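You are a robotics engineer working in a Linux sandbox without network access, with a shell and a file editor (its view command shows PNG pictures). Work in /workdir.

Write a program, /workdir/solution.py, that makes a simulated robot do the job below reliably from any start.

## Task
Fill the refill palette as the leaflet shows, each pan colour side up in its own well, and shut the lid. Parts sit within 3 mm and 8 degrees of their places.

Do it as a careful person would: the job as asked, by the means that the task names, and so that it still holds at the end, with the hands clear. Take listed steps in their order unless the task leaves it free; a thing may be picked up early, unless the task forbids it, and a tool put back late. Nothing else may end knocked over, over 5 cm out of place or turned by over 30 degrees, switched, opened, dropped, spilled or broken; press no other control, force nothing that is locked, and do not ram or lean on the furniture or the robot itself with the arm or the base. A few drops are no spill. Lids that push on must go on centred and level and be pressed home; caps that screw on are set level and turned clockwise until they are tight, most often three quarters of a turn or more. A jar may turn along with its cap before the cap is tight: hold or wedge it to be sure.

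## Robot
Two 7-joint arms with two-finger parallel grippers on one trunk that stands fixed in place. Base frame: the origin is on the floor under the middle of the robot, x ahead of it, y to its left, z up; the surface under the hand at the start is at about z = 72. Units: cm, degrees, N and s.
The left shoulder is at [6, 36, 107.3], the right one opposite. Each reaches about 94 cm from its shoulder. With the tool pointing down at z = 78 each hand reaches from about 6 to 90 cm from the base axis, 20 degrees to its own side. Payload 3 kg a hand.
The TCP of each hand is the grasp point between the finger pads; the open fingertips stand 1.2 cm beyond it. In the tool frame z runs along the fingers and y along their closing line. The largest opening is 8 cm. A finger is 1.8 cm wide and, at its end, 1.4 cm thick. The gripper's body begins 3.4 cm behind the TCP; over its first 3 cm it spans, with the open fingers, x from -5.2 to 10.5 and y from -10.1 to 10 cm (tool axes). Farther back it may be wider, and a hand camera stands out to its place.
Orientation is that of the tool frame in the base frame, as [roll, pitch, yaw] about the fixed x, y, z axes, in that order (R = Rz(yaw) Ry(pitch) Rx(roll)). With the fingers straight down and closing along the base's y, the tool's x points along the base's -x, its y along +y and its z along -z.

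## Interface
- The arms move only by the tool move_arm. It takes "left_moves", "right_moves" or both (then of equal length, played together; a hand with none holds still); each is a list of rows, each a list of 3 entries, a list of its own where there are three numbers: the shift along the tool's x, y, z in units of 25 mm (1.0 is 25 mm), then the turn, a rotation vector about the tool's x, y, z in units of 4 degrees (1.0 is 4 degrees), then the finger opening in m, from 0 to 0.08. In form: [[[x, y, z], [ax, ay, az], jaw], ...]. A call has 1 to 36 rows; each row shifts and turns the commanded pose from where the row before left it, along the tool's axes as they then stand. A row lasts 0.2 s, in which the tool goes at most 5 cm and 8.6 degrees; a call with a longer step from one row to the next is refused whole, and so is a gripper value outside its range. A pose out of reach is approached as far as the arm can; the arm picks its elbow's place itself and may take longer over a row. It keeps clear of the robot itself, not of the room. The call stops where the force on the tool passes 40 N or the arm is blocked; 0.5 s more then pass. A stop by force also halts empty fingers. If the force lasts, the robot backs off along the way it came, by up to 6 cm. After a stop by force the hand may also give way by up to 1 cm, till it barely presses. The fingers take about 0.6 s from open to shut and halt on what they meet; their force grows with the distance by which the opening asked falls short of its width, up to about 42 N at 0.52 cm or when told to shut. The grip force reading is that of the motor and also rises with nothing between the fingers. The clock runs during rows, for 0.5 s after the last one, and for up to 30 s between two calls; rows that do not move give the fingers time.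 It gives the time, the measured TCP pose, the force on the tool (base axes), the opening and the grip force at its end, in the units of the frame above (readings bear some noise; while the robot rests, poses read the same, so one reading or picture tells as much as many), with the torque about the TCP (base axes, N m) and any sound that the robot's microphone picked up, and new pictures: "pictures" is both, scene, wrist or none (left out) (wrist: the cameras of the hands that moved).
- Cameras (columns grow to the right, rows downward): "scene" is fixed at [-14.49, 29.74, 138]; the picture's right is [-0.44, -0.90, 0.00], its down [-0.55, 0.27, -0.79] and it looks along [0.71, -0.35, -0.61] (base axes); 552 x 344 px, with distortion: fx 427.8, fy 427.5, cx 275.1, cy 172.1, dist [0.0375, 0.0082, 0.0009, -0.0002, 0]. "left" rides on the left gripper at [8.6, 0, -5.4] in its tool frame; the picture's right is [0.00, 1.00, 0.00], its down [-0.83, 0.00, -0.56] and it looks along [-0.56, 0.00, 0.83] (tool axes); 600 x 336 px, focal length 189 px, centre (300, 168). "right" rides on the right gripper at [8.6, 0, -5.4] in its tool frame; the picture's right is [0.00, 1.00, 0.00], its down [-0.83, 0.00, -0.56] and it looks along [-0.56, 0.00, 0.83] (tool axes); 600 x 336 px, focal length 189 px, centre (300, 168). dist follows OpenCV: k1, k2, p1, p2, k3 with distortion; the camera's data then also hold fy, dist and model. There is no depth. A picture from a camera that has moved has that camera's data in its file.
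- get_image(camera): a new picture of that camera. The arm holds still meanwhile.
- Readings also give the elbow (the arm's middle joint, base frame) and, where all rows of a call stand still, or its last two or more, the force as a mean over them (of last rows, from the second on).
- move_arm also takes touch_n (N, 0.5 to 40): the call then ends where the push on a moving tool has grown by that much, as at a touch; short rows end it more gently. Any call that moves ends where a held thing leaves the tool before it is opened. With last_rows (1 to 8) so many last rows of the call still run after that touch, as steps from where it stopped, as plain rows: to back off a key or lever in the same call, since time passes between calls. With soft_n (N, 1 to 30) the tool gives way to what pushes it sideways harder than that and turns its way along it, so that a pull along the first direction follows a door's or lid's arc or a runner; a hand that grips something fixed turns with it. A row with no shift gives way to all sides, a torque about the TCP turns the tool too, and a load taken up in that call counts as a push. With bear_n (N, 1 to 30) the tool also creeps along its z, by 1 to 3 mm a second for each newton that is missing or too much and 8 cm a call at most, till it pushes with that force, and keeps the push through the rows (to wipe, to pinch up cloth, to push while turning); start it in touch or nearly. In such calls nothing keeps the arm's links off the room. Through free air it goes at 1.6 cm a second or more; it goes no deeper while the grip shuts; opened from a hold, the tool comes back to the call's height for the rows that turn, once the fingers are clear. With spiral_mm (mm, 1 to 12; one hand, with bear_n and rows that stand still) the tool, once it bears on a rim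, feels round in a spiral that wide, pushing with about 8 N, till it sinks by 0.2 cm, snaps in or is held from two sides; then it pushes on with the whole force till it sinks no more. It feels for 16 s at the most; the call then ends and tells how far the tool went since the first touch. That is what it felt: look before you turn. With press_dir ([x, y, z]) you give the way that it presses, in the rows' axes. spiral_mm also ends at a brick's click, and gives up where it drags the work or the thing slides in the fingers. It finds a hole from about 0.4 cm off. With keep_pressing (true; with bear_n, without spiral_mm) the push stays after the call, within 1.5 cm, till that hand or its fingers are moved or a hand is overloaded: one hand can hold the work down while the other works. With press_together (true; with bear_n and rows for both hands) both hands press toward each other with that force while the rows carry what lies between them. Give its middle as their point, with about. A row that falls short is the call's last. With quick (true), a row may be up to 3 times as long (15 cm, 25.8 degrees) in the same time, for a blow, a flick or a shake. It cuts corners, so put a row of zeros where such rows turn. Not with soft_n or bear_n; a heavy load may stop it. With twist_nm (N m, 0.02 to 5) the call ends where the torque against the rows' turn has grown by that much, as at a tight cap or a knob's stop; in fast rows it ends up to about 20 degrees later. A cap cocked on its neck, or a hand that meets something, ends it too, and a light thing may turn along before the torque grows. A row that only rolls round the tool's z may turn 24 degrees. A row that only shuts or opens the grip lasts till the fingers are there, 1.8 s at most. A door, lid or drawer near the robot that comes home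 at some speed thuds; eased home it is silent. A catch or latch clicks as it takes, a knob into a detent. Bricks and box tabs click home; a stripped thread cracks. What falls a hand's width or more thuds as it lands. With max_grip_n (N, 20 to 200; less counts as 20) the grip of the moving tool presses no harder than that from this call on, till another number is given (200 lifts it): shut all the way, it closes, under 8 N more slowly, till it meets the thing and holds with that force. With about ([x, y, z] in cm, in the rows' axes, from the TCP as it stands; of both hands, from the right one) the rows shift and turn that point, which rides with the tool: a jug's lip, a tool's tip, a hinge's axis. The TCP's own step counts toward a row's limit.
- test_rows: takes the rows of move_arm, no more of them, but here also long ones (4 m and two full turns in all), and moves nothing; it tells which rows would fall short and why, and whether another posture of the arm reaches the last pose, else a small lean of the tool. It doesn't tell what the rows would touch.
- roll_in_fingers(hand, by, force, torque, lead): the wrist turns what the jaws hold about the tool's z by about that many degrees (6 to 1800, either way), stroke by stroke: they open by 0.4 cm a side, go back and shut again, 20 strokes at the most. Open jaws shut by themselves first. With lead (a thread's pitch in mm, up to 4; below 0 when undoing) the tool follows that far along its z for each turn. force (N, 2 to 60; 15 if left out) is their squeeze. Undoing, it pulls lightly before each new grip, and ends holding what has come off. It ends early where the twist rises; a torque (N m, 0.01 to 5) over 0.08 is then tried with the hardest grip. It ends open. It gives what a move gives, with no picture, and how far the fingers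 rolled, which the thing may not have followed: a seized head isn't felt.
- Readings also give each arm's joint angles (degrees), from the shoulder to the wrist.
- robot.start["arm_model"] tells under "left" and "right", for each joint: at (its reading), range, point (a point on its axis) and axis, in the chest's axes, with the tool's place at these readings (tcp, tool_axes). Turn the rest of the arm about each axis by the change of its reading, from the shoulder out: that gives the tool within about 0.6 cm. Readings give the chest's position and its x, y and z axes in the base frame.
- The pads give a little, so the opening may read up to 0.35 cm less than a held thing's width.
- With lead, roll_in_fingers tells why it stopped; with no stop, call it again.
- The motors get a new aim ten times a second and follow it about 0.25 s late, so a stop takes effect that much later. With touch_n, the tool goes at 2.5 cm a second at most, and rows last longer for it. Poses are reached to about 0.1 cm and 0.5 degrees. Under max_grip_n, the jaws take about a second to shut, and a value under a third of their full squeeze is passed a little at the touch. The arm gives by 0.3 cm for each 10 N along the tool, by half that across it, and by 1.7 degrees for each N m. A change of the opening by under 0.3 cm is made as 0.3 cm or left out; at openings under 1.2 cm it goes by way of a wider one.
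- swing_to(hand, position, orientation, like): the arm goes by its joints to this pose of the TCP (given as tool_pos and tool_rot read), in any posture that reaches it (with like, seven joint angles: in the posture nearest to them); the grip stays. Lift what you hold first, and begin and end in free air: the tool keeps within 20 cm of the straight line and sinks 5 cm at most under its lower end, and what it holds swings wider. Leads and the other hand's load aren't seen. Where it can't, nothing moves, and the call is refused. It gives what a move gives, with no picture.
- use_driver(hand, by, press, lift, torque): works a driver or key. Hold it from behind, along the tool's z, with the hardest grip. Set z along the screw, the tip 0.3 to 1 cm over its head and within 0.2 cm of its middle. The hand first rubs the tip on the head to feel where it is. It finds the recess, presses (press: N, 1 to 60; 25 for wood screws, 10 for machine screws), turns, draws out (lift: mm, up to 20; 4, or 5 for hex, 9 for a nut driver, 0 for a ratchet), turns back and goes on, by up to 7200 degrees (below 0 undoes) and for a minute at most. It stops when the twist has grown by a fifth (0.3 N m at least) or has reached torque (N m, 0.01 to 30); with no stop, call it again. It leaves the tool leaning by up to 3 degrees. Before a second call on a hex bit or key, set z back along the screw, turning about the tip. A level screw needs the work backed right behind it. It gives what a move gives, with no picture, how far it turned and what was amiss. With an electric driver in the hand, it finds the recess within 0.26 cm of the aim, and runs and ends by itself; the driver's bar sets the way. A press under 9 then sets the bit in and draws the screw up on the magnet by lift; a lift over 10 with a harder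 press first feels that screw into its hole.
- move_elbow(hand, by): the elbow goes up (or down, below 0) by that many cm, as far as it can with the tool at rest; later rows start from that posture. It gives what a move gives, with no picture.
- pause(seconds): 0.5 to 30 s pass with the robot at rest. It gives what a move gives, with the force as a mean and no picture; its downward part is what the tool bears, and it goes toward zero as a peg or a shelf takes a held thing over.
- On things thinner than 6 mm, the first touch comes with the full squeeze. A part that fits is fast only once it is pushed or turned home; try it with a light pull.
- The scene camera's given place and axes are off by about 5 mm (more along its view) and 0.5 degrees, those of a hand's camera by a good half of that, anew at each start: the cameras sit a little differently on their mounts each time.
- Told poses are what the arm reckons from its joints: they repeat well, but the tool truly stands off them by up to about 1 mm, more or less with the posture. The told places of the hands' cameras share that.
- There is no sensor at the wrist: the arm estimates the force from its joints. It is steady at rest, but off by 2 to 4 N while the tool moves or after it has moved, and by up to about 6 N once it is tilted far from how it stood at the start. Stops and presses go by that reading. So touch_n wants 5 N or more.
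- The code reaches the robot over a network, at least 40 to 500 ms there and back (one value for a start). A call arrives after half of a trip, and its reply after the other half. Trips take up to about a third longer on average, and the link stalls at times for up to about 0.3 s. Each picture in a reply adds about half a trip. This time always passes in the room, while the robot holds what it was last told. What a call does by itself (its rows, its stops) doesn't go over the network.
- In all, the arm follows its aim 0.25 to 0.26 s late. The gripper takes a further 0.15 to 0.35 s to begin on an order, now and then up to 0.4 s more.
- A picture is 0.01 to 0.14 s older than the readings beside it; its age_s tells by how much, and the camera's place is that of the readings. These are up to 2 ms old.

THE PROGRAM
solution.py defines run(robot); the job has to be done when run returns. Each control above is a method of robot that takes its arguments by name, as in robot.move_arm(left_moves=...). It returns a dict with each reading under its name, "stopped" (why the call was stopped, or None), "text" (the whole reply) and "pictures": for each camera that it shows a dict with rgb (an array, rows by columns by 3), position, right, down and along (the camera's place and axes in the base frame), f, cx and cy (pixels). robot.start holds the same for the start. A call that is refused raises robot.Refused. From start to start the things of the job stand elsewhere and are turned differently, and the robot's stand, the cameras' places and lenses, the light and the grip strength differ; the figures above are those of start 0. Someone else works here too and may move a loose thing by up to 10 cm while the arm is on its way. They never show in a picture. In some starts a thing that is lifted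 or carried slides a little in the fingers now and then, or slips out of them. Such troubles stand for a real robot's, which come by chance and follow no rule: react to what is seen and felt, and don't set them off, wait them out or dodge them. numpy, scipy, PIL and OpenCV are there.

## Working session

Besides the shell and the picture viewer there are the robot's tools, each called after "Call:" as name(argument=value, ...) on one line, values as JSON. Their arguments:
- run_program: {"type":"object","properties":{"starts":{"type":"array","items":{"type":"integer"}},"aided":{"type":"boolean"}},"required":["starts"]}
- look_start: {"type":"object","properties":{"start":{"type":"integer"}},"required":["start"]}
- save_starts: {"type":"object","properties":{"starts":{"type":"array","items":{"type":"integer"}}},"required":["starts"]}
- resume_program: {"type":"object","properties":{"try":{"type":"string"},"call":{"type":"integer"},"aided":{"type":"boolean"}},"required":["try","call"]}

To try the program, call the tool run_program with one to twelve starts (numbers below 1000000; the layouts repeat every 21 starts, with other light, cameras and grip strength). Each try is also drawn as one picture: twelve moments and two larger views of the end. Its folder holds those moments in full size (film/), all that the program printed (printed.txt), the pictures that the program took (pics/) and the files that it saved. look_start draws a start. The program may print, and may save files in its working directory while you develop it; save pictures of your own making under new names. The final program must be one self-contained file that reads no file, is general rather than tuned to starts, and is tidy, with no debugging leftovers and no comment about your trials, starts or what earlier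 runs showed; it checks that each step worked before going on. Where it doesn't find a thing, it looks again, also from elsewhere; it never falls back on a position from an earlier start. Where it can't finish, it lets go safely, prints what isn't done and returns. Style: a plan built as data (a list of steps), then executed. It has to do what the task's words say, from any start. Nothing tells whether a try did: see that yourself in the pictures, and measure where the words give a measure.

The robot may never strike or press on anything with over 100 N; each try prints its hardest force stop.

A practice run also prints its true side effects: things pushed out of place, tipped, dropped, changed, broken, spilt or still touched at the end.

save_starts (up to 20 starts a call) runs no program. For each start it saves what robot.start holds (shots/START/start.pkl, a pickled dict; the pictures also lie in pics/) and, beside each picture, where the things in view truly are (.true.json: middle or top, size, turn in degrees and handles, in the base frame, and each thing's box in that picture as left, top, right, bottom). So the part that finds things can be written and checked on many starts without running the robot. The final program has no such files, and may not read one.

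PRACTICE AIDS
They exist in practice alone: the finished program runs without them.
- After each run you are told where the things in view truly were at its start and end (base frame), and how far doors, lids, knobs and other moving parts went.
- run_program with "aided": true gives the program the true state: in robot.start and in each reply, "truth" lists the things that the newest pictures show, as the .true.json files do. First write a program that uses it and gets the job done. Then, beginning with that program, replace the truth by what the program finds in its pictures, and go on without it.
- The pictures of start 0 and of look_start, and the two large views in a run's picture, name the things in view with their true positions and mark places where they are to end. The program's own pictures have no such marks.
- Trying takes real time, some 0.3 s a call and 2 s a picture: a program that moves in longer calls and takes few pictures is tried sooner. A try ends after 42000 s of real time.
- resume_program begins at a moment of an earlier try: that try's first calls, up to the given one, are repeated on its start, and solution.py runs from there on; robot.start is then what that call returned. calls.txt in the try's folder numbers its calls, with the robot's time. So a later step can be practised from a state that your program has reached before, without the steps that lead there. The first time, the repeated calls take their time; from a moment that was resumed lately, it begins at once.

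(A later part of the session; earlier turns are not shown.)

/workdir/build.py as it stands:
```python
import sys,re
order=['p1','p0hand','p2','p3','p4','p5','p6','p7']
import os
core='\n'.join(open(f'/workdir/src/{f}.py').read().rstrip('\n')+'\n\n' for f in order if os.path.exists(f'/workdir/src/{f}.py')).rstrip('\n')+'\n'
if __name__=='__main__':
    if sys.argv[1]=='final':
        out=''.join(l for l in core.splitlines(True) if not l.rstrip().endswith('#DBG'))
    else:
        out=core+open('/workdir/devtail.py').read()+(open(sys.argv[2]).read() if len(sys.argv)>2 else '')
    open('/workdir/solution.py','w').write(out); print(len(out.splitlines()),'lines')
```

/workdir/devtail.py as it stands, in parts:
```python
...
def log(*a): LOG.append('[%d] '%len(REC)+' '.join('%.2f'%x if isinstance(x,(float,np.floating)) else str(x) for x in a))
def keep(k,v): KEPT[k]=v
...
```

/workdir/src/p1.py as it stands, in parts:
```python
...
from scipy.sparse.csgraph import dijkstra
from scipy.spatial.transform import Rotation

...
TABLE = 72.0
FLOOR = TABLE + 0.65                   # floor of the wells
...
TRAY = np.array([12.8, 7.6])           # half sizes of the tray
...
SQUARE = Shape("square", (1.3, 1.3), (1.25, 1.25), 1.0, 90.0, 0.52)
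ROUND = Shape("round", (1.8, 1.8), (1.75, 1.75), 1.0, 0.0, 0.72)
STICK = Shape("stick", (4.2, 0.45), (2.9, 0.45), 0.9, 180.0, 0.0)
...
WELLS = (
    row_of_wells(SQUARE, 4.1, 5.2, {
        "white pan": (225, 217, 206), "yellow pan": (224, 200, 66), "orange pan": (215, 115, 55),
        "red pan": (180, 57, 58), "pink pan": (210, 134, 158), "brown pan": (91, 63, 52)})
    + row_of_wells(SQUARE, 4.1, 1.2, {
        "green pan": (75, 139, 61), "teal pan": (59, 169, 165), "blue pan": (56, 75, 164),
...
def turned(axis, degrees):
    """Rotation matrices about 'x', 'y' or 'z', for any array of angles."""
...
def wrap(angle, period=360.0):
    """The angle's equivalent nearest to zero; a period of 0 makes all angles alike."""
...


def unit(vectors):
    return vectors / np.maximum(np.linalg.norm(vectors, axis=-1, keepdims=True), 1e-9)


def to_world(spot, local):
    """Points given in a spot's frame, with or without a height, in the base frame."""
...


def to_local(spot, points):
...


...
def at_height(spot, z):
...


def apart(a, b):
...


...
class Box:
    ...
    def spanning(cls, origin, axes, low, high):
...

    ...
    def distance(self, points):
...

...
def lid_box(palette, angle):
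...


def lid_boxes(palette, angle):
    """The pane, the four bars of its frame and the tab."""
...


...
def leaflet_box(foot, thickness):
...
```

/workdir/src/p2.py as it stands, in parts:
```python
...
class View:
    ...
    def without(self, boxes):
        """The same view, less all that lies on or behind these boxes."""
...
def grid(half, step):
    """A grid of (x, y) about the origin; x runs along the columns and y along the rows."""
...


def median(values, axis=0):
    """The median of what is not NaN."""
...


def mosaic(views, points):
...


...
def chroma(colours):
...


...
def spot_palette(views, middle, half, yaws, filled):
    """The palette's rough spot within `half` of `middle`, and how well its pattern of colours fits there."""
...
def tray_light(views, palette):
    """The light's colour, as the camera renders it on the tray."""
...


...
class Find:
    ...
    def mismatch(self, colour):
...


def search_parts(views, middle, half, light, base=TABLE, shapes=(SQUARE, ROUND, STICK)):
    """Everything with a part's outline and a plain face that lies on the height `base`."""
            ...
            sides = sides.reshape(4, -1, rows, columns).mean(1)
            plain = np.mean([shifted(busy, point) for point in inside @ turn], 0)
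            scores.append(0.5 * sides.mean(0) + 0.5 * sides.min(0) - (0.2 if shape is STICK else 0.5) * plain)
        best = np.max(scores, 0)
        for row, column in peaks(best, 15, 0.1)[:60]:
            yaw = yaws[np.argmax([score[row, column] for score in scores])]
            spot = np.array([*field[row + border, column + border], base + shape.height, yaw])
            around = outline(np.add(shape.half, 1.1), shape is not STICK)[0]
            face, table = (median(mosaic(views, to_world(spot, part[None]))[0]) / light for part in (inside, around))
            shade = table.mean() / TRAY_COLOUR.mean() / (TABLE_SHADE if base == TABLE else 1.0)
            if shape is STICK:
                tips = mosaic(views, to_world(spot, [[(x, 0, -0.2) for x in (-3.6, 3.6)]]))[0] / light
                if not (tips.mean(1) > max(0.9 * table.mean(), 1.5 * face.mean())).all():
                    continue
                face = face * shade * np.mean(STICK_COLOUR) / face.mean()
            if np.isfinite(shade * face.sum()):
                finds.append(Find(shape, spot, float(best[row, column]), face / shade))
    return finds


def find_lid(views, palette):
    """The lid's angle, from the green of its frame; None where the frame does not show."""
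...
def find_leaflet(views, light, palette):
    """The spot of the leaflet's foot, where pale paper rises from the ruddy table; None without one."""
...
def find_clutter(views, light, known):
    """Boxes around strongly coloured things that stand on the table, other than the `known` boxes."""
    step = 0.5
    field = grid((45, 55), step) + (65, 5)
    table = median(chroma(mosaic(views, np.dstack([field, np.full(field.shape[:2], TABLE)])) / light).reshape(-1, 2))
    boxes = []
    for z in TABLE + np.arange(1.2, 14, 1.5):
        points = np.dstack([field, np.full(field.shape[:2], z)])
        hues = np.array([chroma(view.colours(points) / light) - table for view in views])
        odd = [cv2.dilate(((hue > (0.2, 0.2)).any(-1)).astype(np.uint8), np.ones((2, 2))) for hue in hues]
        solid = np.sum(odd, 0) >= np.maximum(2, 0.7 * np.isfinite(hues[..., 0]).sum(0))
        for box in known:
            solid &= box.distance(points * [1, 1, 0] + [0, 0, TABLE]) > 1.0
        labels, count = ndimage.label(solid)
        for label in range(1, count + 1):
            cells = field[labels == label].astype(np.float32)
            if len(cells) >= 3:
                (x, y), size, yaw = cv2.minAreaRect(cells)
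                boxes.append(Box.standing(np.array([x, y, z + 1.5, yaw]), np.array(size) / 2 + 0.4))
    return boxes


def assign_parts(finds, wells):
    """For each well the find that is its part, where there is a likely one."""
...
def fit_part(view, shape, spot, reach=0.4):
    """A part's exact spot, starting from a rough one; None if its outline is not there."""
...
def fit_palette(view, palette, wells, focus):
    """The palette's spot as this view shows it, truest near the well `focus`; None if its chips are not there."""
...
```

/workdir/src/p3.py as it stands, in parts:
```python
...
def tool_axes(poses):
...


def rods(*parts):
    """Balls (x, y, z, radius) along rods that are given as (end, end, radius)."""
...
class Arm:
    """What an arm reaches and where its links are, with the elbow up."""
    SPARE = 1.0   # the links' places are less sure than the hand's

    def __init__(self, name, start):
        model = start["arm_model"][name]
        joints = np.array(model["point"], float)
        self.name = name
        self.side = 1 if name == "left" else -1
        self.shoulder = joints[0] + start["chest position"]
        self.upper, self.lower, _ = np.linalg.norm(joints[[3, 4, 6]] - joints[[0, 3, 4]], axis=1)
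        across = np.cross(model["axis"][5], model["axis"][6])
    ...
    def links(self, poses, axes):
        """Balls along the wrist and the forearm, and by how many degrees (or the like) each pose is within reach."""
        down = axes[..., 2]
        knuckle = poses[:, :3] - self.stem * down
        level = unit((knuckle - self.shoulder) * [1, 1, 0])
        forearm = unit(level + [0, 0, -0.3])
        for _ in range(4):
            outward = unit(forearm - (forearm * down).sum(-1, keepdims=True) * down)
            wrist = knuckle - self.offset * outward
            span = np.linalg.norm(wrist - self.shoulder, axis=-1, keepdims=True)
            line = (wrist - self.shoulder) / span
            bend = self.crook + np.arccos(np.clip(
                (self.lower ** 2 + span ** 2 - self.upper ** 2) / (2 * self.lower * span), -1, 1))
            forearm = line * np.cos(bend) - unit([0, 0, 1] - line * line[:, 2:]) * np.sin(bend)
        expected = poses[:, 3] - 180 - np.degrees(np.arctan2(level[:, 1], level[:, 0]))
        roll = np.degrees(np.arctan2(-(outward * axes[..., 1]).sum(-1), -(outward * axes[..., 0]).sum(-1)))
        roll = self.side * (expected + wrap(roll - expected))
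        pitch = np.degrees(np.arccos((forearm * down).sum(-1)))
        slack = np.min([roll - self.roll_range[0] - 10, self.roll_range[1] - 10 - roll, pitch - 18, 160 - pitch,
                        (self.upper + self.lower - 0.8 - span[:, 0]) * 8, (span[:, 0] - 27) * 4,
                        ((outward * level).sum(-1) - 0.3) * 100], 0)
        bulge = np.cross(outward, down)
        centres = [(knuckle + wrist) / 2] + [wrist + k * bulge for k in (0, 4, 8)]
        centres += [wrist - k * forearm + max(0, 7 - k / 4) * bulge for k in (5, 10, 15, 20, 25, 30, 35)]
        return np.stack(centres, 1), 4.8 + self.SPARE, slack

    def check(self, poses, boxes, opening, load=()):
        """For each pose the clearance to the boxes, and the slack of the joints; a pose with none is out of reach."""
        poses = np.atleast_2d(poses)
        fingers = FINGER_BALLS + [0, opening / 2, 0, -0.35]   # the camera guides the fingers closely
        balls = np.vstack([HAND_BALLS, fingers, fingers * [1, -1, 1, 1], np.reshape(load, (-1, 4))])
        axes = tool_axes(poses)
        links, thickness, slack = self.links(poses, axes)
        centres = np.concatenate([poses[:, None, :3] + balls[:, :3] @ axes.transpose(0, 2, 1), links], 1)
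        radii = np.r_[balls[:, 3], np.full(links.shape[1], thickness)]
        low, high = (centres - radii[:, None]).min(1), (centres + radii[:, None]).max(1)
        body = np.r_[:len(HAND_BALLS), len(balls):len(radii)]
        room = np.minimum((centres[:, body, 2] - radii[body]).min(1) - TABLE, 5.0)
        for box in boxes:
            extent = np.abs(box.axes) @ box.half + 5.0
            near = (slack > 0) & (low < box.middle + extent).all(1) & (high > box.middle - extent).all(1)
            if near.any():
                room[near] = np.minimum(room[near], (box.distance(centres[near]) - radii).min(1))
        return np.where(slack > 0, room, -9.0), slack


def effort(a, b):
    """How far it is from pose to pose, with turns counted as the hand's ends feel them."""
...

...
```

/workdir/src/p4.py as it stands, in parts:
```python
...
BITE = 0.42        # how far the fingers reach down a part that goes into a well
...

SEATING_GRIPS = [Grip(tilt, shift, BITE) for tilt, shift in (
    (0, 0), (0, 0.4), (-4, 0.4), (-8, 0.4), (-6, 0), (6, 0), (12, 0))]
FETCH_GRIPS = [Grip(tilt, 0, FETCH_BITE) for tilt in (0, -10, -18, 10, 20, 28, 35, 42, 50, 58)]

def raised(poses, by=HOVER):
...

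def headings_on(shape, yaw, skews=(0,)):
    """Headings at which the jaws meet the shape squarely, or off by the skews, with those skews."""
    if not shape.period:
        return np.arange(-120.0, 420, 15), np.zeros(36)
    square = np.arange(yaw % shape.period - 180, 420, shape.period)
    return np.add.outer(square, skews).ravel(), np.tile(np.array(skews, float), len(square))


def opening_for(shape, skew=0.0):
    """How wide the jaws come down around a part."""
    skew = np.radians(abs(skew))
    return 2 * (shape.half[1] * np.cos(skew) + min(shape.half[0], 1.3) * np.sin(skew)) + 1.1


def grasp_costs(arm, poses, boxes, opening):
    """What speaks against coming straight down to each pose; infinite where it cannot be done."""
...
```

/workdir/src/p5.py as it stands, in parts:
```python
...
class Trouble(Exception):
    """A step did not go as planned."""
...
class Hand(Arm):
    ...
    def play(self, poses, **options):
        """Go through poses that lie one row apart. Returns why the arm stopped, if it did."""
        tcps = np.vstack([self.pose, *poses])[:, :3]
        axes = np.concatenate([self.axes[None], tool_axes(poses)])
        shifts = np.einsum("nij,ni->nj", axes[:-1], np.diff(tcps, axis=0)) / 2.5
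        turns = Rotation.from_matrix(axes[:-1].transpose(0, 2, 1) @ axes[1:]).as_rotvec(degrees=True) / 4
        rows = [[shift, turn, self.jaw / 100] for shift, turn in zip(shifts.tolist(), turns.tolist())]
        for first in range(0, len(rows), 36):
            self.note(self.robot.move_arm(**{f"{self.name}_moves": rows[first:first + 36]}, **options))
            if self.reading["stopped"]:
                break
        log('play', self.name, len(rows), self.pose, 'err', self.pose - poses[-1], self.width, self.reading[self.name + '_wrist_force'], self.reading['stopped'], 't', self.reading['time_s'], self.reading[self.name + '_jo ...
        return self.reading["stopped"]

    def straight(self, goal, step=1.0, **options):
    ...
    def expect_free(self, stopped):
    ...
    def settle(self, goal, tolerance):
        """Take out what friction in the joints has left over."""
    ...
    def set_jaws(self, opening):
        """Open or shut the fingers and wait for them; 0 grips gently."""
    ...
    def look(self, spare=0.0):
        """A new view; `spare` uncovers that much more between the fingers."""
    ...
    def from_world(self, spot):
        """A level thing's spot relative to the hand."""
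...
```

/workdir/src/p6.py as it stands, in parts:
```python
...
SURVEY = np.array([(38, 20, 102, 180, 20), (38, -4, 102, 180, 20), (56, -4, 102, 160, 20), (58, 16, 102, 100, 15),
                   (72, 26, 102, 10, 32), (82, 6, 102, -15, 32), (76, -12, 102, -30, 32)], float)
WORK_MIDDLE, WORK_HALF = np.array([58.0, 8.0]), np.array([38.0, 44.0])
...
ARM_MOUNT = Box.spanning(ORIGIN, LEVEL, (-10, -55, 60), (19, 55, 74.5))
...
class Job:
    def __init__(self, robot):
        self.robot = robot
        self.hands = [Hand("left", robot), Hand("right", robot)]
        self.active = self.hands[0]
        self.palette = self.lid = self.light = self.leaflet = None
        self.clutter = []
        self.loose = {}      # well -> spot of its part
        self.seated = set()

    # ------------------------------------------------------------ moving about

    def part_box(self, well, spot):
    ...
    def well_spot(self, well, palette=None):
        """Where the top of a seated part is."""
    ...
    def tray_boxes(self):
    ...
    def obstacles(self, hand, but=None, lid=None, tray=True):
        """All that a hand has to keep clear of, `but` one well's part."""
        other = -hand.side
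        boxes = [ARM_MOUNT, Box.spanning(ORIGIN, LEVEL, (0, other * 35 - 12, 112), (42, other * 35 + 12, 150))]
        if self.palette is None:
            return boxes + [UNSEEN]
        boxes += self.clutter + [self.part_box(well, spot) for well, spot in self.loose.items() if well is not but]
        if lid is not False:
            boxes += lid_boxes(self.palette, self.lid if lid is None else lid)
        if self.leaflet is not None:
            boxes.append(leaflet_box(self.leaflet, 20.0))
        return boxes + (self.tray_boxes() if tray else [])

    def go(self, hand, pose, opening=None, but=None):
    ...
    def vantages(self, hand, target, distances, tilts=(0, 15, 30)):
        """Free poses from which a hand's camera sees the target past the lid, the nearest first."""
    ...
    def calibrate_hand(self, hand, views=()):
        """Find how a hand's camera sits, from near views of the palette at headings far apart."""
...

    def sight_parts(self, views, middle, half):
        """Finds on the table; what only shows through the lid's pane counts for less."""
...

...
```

View /workdir/v/a.png

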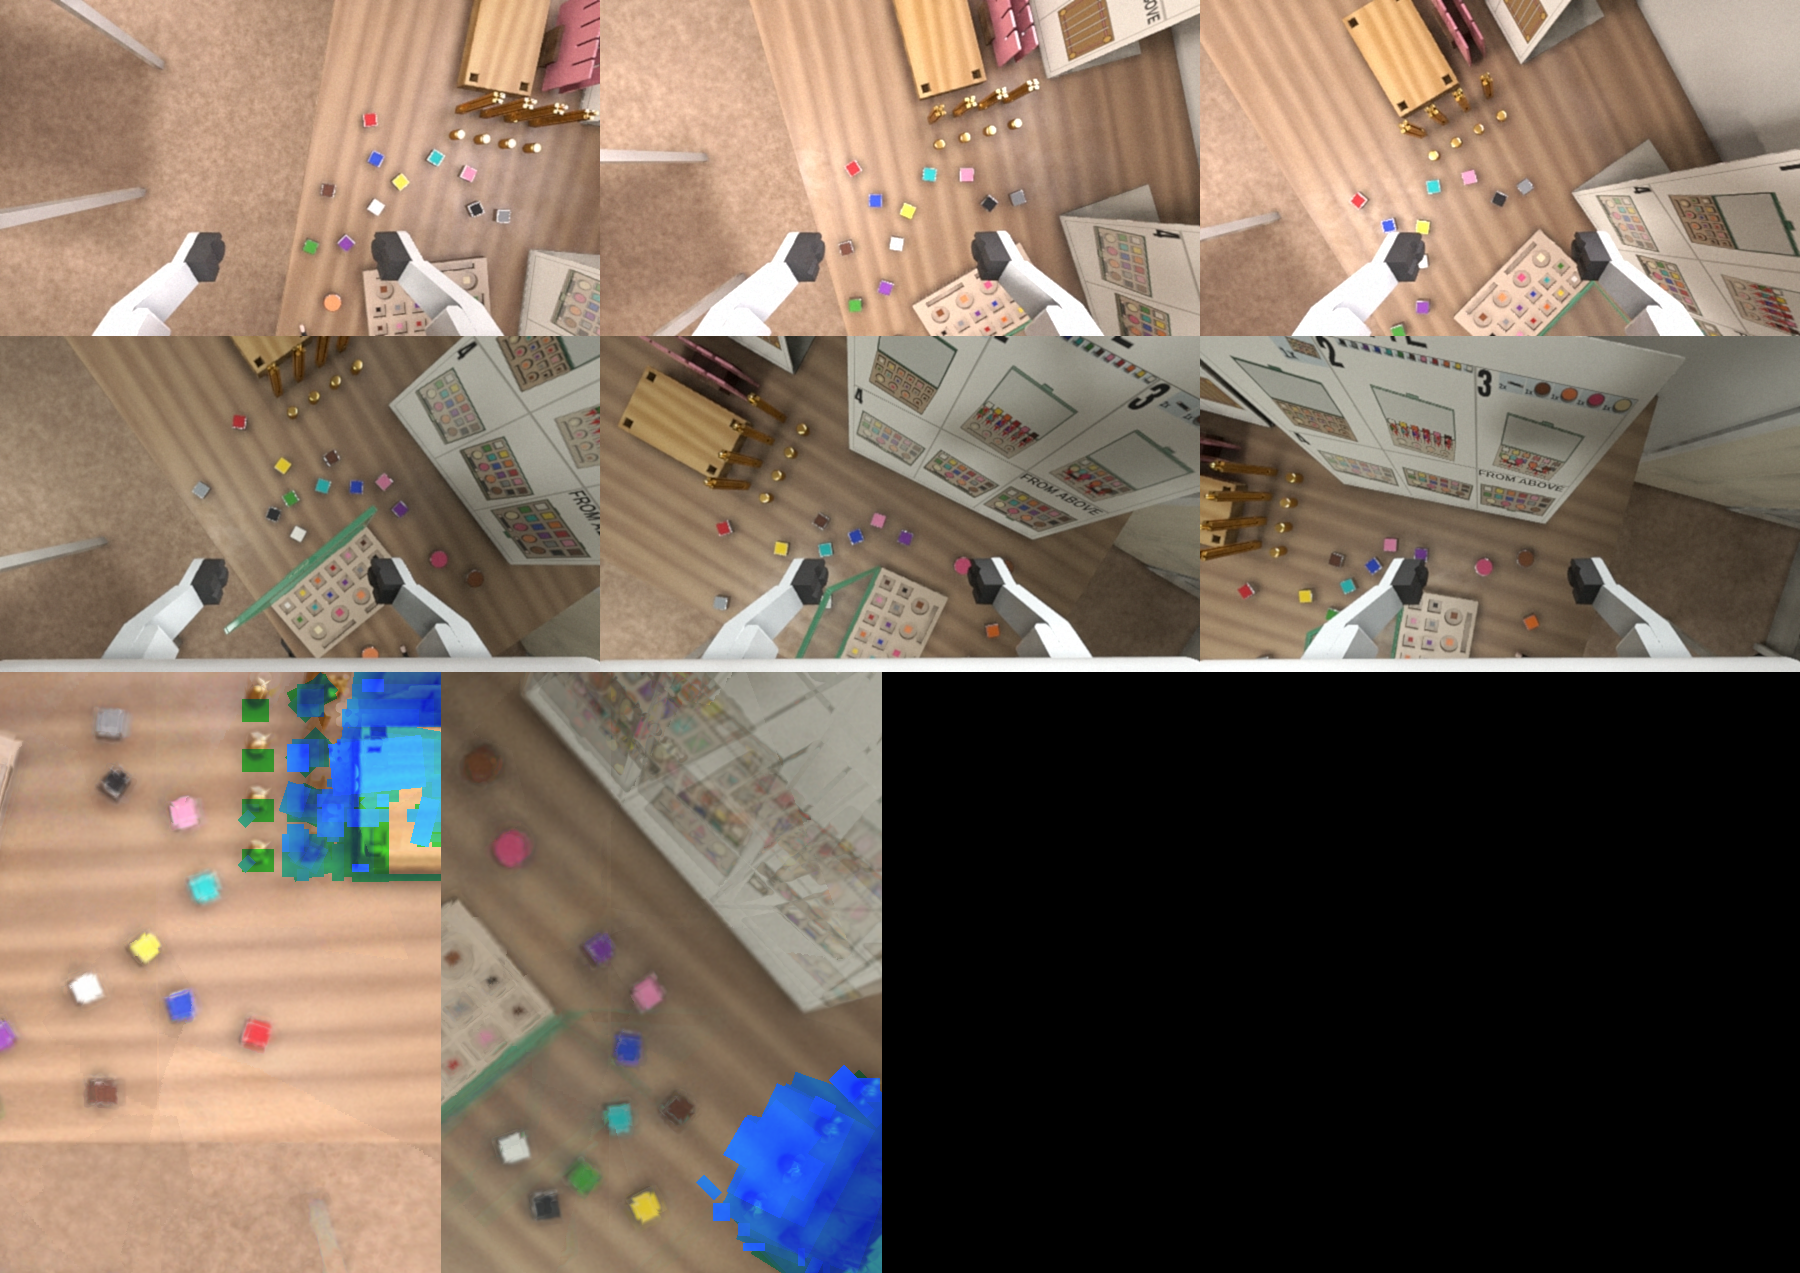

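```bash
cd /workdir && python - <<'E'
s=open('src/p2.py').read()
s=s.replace('''        odd = [cv2.dilate(((hue > (0.2, 0.2)).any(-1)).astype(np.uint8), np.ones((2, 2))) for hue in hues]
        solid = np.sum(odd, 0) >= np.maximum(2, 0.7 * np.isfinite(hues[..., 0]).sum(0))
''','''        shown = np.isfinite(hues[..., 0])
        odd = shown & ndimage.maximum_filter((hues > 0.2).any(-1), (1, 3, 3))
        solid = odd.sum(0) >= np.maximum(3, 0.85 * shown.sum(0))
''').replace("np.array(size) / 2 + 0.4)","np.array(size) / 2 + 0.2)").replace("np.arange(1.2, 14, 1.5)","np.arange(1.2, 17, 1.5)")
s=s.replace('''            face, table = (median(mosaic(views, to_world(spot, part[None]))[0]) / light for part in (inside, around))
''','''            face, table = (median(mosaic(views, to_world(spot, part[None]))[0]) / light for part in (inside, around))
            if base == TABLE and not chroma(table)[0] > 0.08:
                continue
''')
open('src/p2.py','w').write(s)
s=open('src/p3.py').read()
i=s.index("        bulge = np.cross(outward, down)"); j=s.index("    def check(")
s=s[:i]+'''        centres = []
        for twist in np.radians([-20, 0, 20]):   # the elbow may stand a little to one side
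            out = outward * np.cos(twist) + np.cross(outward, down) * np.sin(twist)
            wrist, bulge = knuckle - self.offset * out, np.cross(out, down)
            centres += [wrist + k * bulge for k in (0, 4, 8)] + [wrist + 4 * out]
            centres += [wrist - k * forearm + max(0, 7 - k / 4) * bulge for k in (6, 12, 18, 24, 30)]
        self.expected_roll = roll  #DBG
        return np.stack(centres, 1), 5.2, slack

'''+s[j:]
s=s.replace("    SPARE = 1.0   # the links' places are less sure than the hand's\n","")
open('src/p3.py','w').write(s)
s=open('src/p5.py').read()
s=s.replace("""self.reading[self.name + '_joint angles'])  #DBG""","""self.reading[self.name + '_joint angles'], 'twist', self.links(self.pose[None], self.axes[None]) and self.reading[self.name + '_joint angles'][6] - self.expected_roll[0])  #DBG""")
open('src/p5.py','w').write(s)
s=open('src/p6.py').read()
i=s.index("    def sight_parts(")
s=s[:i]+'''    def upright(self):
        """The leaflet, as a list of boxes."""
        return [] if self.leaflet is None else [leaflet_box(self.leaflet, 20.0)]

    def sight_parts(self, views, middle, half, shapes=(SQUARE, ROUND, STICK)):
        """Finds on the table; what only shows through the lid's pane counts for less."""
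        finds = []
        for lid, discount in (([lid_box(self.palette, self.lid)], 0), (lid_boxes(self.palette, self.lid)[1:], 0.15)):
            clear = [view.without(self.upright() + lid) for view in views]
            finds += [replace(find, score=find.score - discount)
                      for find in search_parts(clear, middle, half, self.light, TABLE, shapes)]
        solid = self.upright() + self.tray_boxes() + [ARM_MOUNT]
        return [find for find in finds if min(box.distance(find.spot[:3]) for box in solid) > 0.4]

    def take_stock(self, views):
        """Work out from these views where the lid, the leaflet, the loose parts and other things stand."""
        self.lid = find_lid(views, self.palette)
        if self.lid is None:
            raise Trouble("the lid is not to be seen")
        self.light = tray_light(views, self.palette)
        self.leaflet = find_leaflet([view.without(lid_boxes(self.palette, self.lid)[1:]) for view in views],
                                    self.light, self.palette)
        found = assign_parts(self.sight_parts(views, WORK_MIDDLE, WORK_HALF),
                             [well for well in WELLS if well not in self.seated])
        self.loose = {well: find.spot for well, find in found.items()}
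        flat = self.tray_boxes() + [self.part_box(well, spot) for well, spot in self.loose.items()]
        known = flat + self.upright() + [lid_box(self.palette, self.lid)]
        self.clutter = find_clutter([view.without(known) for view in views], self.light, flat)
        self.safe_places += [spot[:2] for spot in self.loose.values()]
        log('found', self.palette, self.lid, self.leaflet, len(self.clutter), {w.name[:3]: (f.spot.round(1).tolist(), round(f.score, 2), round(f.mismatch(w.colour), 2)) for w, f in found.items()})  #DBG

    def survey(self):
        """Find the palette, its lid, the parts and what else stands on the table."""
        hand = self.hands[0]
        views = []
        for pose in SURVEY:
            self.go(hand, pose, 8.0)
            views.append(hand.look())
        palette, fit = spot_palette(views, WORK_MIDDLE, WORK_HALF - 12, range(0, 360, 3), self.seated)
        log('survey', palette, fit)  #DBG
        if fit < 0.5:
            raise Trouble("the palette is not to be seen")
        self.palette = spot_palette(views, palette, (1, 1), palette[3] + np.arange(-2, 2.1, 0.5), self.seated)[0]
        self.take_stock(views)
        for spot in sorted(self.loose.values(), key=lambda spot: -apart(spot, hand.shoulder)):
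            if apart(spot, hand.shoulder) > 70 and all(apart(spot, view.position) > 17 for view in views):
                outward = unit(spot[:2] - hand.shoulder[:2])
                self.go(hand, np.r_[hand.shoulder[:2] + 86 * outward, 102, bearing(outward), 32])
                views.append(hand.look())
        if not hand.calibrated:
            views = self.calibrate_hand(hand, views)
        keep('survey', views)  #DBG
        self.take_stock(views)

'''
s=s.replace("        self.seated = set()\n","        self.seated = set()\n        self.safe_places = []   # places that are known to be on the table\n")
s=s.replace("""        if self.leaflet is not None:
            boxes.append(leaflet_box(self.leaflet, 20.0))
        return boxes + (""","""        return boxes + self.upright() + (""").replace("if self.palette is None:","if self.lid is None:")
open('src/p6.py','w').write(s)
s=open('src/p1.py').read()
s=s.replace("def unit(","def bearing(vectors):\n    return np.degrees(np.arctan2(vectors[..., 1], vectors[..., 0]))\n\n\ndef unit(").replace("from scipy.spatial.transform","from scipy.spatial import ConvexHull\nfrom scipy.spatial.transform")
open('src/p1.py','w').write(s)
s=open('src/p4.py').read()
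s=s.replace('''

SEATING_GRIPS''','''
    def load(self, shape):
        """Balls, in the tool's frame, around a part that is held like this."""
        x, y = np.subtract(shape.half, 0.4)
        balls = rods(*[((-x, side * y, -0.5), (x, side * y, -0.5), 0.5) for side in (-1, 1)])
        pose = self.poses(np.zeros(3), 0)
        return np.c_[(balls[:, :3] - pose[:3]) @ tool_axes(pose), balls[:, 3]]


@dataclass
class Move:
    """One way to take a part and bring it somewhere."""
    cost: float
    hand: Arm
    grip: Grip
    skew: float       # of the jaws against the part's sides
    source: np.ndarray
    target: np.ndarray


SEATING_GRIPS''')
i=s.index("def headings_on"); j=s.index("def opening_for")
s=s[:i]+'''def headings_on(period, yaw):
    """All headings that differ from the yaw by whole periods; without a period, every 15 degrees."""
    period = period or 15.0
    return np.arange(yaw % period - 180, 420, period)


'''+s[j:]
open('src/p4.py','w').write(s)
E
cat > src/p7.py <<'E'
    # ---------------------------------------------------------- choosing moves

    def picks(self, well, spot, hand, grip, skew=0.0, lid=None):
        """The poses at which a hand can take a part from a spot, and their costs."""
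        poses = grip.poses(spot, headings_on(well.shape.period, spot[3] + skew))
        costs = grasp_costs(hand, poses, self.obstacles(hand, well, lid), opening_for(well.shape, skew))
        return poses[np.isfinite(costs)], costs[np.isfinite(costs)]

    def seatings(self, well, lid=None):
        """The ways to set a part into its well; the fingers come down on the sides where its neighbours leave room."""
        spot, moves = self.well_spot(well), []
        headings = headings_on(180, spot[3] + (0 if well.shape is STICK else 90))
        for hand in self.hands:
            for rank, grip in enumerate(SEATING_GRIPS):
                poses = grip.poses(spot, headings)
                costs = grasp_costs(hand, poses, self.obstacles(hand, well, lid, tray=False), opening_for(well.shape))
                moves += [Move(cost + 0.8 * rank + 4 * (hand is not self.active), hand, grip, 0.0, None, pose)
                          for pose, cost in zip(poses, costs) if np.isfinite(cost)]
        return sorted(moves, key=lambda move: move.cost)

    def direct_move(self, well, spot, seatings, lid=None):
        """The best way to take a part from a spot straight to its well; None if there is none."""
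        best = None
        for seating in seatings:
            if best is not None and seating.cost + 2.4 > best.cost:
                break
            for pose, cost in zip(*self.picks(well, spot, seating.hand, seating.grip, lid=lid)):
                cost += seating.cost + abs(pose[3] - seating.target[3]) / 60
                if best is None or cost < best.cost:
                    best = replace(seating, cost=cost, source=pose)
        return best

    def fetchings(self, well, lid=None):
        """The ways to take a part from where it lies, whatever the hand's lean, the best first."""
        skews = {SQUARE: (0, -8, 8, 45), ROUND: (0,), STICK: (0, -12, 12)}[well.shape]
        return sorted((Move(cost + abs(grip.tilt) / 12 + abs(skew) ** 0.5 / 2, hand, grip, skew, pose, None)
                       for hand in self.hands for grip in FETCH_GRIPS for skew in skews
                       for pose, cost in zip(*self.picks(well, self.loose[well], hand, grip, skew, lid))),
                      key=lambda move: move.cost)

    def free_places(self, well):
        """Places on the table with room for a part and the fingers, the nearest to that part first."""
        corners = to_world(self.palette, TRAY * [(1, 1), (1, -1), (-1, 1), (-1, -1)])[:, :2]
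        sides = ConvexHull(np.vstack([self.safe_places, corners])).equations
        places = grid(WORK_HALF, 2.0).reshape(-1, 2) + WORK_MIDDLE
        places = places[(places @ sides[:, :2].T + sides[:, 2]).max(1) < -1.0]
        places = np.c_[places, np.full(len(places), TABLE + well.shape.height)]
        room = np.min([box.distance(places) for box in self.obstacles(self.active, well)], 0)
        places = places[room > max(well.shape.half[0] + 1.0, 3.6)]
        return places[np.argsort(np.linalg.norm(places - self.loose[well][:3], axis=1))]

    def staging_move(self, well, lid):
        """The best way to move an awkward part to a place from which it can go into its well."""
        seatings, places, best = self.seatings(well, lid), self.free_places(well), None
        for fetching in self.fetchings(well)[:4]:
            hand, grip = fetching.hand, fetching.grip
            turns = np.array([0, -20, 20, -40, 40, -70, 70])
            poses = grip.poses(places[:, None], fetching.source[3] + turns).reshape(-1, 5)
            costs = grasp_costs(hand, poses, self.obstacles(hand, well), opening_for(well.shape, fetching.skew))
            costs += fetching.cost + effort(fetching.source, poses) / 6 + apart_all(poses, self.palette) / 8
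            for k in np.argsort(costs)[:240:6]:
                if not costs[k] + 5 < (np.inf if best is None else best.cost):
                    break
                spot = np.r_[places[k // len(turns)], poses[k, 3] - (45 if fetching.skew == 45 else 0)]
                onward = self.direct_move(well, spot, seatings, lid)
                if onward and (best is None or costs[k] + onward.cost - seatings[0].cost + 2.6 < best.cost):
                    best = replace(fetching, cost=costs[k] + onward.cost - seatings[0].cost + 2.6, target=poses[k])
        return best

    # ---------------------------------------------------------- handling parts

    def sight_part(self, view, well, half):
        """A part's spot, if this view shows it within `half` of where it was."""
        others = [spot for other, spot in self.loose.items() if other is not well]
        finds = [find for find in self.sight_parts([view], self.loose[well], (half, half), (well.shape,))
                 if all(apart(find.spot, spot) > 2.5 for spot in others)]
        find = assign_parts(finds, [well]).get(well)
        log('sight', well.name, find and (find.spot, round(find.score, 2), round(find.mismatch(well.colour), 2), find.colour))  #DBG
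        return None if find is None else find.spot

    def find_again(self, well):
        """Look for a part that is not where it was: first from above that place, then everywhere."""
        hand = self.active
        poses = self.vantages(hand, self.loose[well], (20, 25))
        if len(poses):
            self.go(hand, poses[effort(hand.pose, poses).argmin()], 8.0)
            spot = self.sight_part(hand.look(), well, 14)
            if spot is not None:
                self.loose[well] = spot
                return
        self.survey()

    def take(self, well, move):
        """Look at a part from close by, grip it and lift it. Returns its spot relative to the hand."""
        hand, shape, expected = move.hand, well.shape, self.loose[well]
        opening = opening_for(shape, move.skew)
        self.go(hand, raised(move.source), opening)
        view = hand.look()
        spot = self.sight_part(view, well, 2.5)
        spot = None if spot is None else fit_part(view, shape, spot)
        if spot is None:
            self.find_again(well)
            raise Trouble("it was not where it had been")
        self.loose[well] = spot
        pose = move.grip.poses(spot, move.source[3] + wrap(spot[3] - expected[3], shape.period))
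        if apart(spot, expected) > 1.2 or np.isinf(grasp_costs(hand, pose[None], self.obstacles(hand, well), opening)):
            raise Trouble("it lay otherwise than it had seemed")
        hand.expect_free(hand.straight(raised(pose, 1.0)))
        hand.settle(raised(pose, 1.0), 0.12)
        if hand.straight(pose, 0.3, touch_n=8):
            hand.straight(raised(pose))
            self.survey()
            raise Trouble("the fingers met something")
        hand.set_jaws(0.0)
        width = 2 * shape.half[1] * (1.38 if move.skew == 45 else 1)
        if abs(hand.width - width + 0.08) > 0.3:
            hand.set_jaws(opening)
            hand.straight(raised(pose))
            raise Trouble("the fingers did not get it squarely")
        held = hand.from_world(spot) * [1, 0, 1, 0] - [0, 0, 0, 45 if move.skew == 45 else 0]
        log('held', hand.from_world(spot), hand.pose - pose)  #DBG
        if move.grip.bite == BITE:
            seen = fit_part(hand.look(1.2), shape, hand.to_world(held), 0.2)
            held = held if seen is None else hand.from_world(seen)
            log('held2', held)  #DBG
        hand.load = move.grip.load(shape)
        hand.expect_free(hand.straight(raised(pose)))
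        return held

    def let_go(self, hand, opening):
        hand.load = ()
        hand.set_jaws(opening)
        hand.straight(raised(hand.pose))

    def stage(self, well, move):
        """Move a part to a handier place on the table."""
        hand = move.hand
        held = self.take(well, move)
        self.go(hand, raised(move.target), but=well)
        hand.expect_free(hand.straight(raised(move.target, 0.6)))
        hand.straight(raised(move.target, -0.1), 0.2, touch_n=6)
        self.loose[well] = at_height(hand.to_world(held), TABLE + well.shape.height)
        self.let_go(hand, opening_for(well.shape, move.skew))

    def seat(self, well, move):
        """Take a part to its well and set it in."""
        hand, shape = move.hand, well.shape
        held = self.take(well, move)
        self.go(hand, raised(move.target), but=well)
        view = hand.look(1.2)
        seen = fit_part(view, shape, hand.to_world(held), 0.6)
        if seen is not None:
            log('held3', hand.from_world(seen), hand.from_world(seen) - held)  #DBG
            held = hand.from_world(seen)
        part = hand.to_world(held)
        cover = Box.spanning(part[:3], turned("z", part[3]), (*-np.array(shape.half), -shape.height), (*shape.half, 0))
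        palette = fit_palette(view.without([cover]), self.palette, [w for w in WELLS if w not in self.seated], well)
        if palette is None:
            raise Trouble("the palette is not where it was")
        self.palette = at_height(palette, FLOOR)
        top = self.well_spot(well, palette)
        pose = np.r_[0, 0, 0, hand.pose[3] + wrap(top[3] - part[3], shape.period), hand.pose[4]]
        pose[:3] = top[:3] - tool_axes(pose) @ held[:3]
        for x, y in ((0, 0), (0.12, 0), (-0.12, 0), (0, 0.12), (0, -0.12), (0.24, 0), (-0.24, 0)):
            aim = pose + np.r_[turned("z", pose[3]) @ (x, y, 0), 0, 0]
            hand.expect_free(hand.straight(raised(aim, 0.8)))
            hand.settle(raised(aim, 0.8), 0.08)
            hand.straight(raised(aim, -0.25), 0.2, touch_n=6)
            log('down', hand.pose - aim, (x, y))  #DBG
            if hand.pose[2] < aim[2] + 0.2:
                break
            hand.straight(raised(hand.pose, 0.4))
        else:
            raise Trouble("it does not go into its well")
        self.let_go(hand, 2 * shape.half[1] + 0.3 + 0.5 * (shape is STICK))
        del self.loose[well]
        self.seated.add(well)
        seen = fit_part(hand.look(), shape, top)
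        log('seated', well.name, seen is not None and (to_local(top, seen), seen[3] - top[3]))  #DBG

    def fill(self, well):
        """Bring one part into its well, by way of another place if need be."""
        if well not in self.loose:
            self.survey()
            raise Trouble("it was not to be seen")
        for _ in range(2):
            move = self.direct_move(well, self.loose[well], self.seatings(well))
            direct = move is not None
            if not direct:
                if not self.fetchings(well):
                    self.clear_behind_lid()
                    continue
                move = self.staging_move(well, self.lid)
            if move is None:
                break
            log('MOVE', well.name, direct, move.hand.name, move.grip, move.skew, move.source, move.target, move.cost)  #DBG
            if not move.hand.calibrated:
                self.calibrate_hand(move.hand)
            if direct:
                return self.seat(well, move)
            self.stage(well, move)
        raise Trouble("no hand can get at it")

E
cat >> src/p1.py <<'E'

def apart_all(points, spot):
    return np.linalg.norm(points[:, :2] - spot[:2], axis=1)
E
python - <<'E'
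s=open('/workdir/build.py').read()
s=s.replace("""core='\\n'.join(open(f'/workdir/src/{f}.py').read().rstrip('\\n')+'\\n\\n' for""","""core=''.join(open(f'/workdir/src/{f}.py').read().strip('\\n')+('\\n\\n' if f in('p6','p7') else '\\n\\n\\n') for""").replace("'p7']","'p7','p8']")
open('/workdir/build.py','w').write(s)
E
python build.py dev x1.py && python -c "import solution"
```

```text
1318 lines
```

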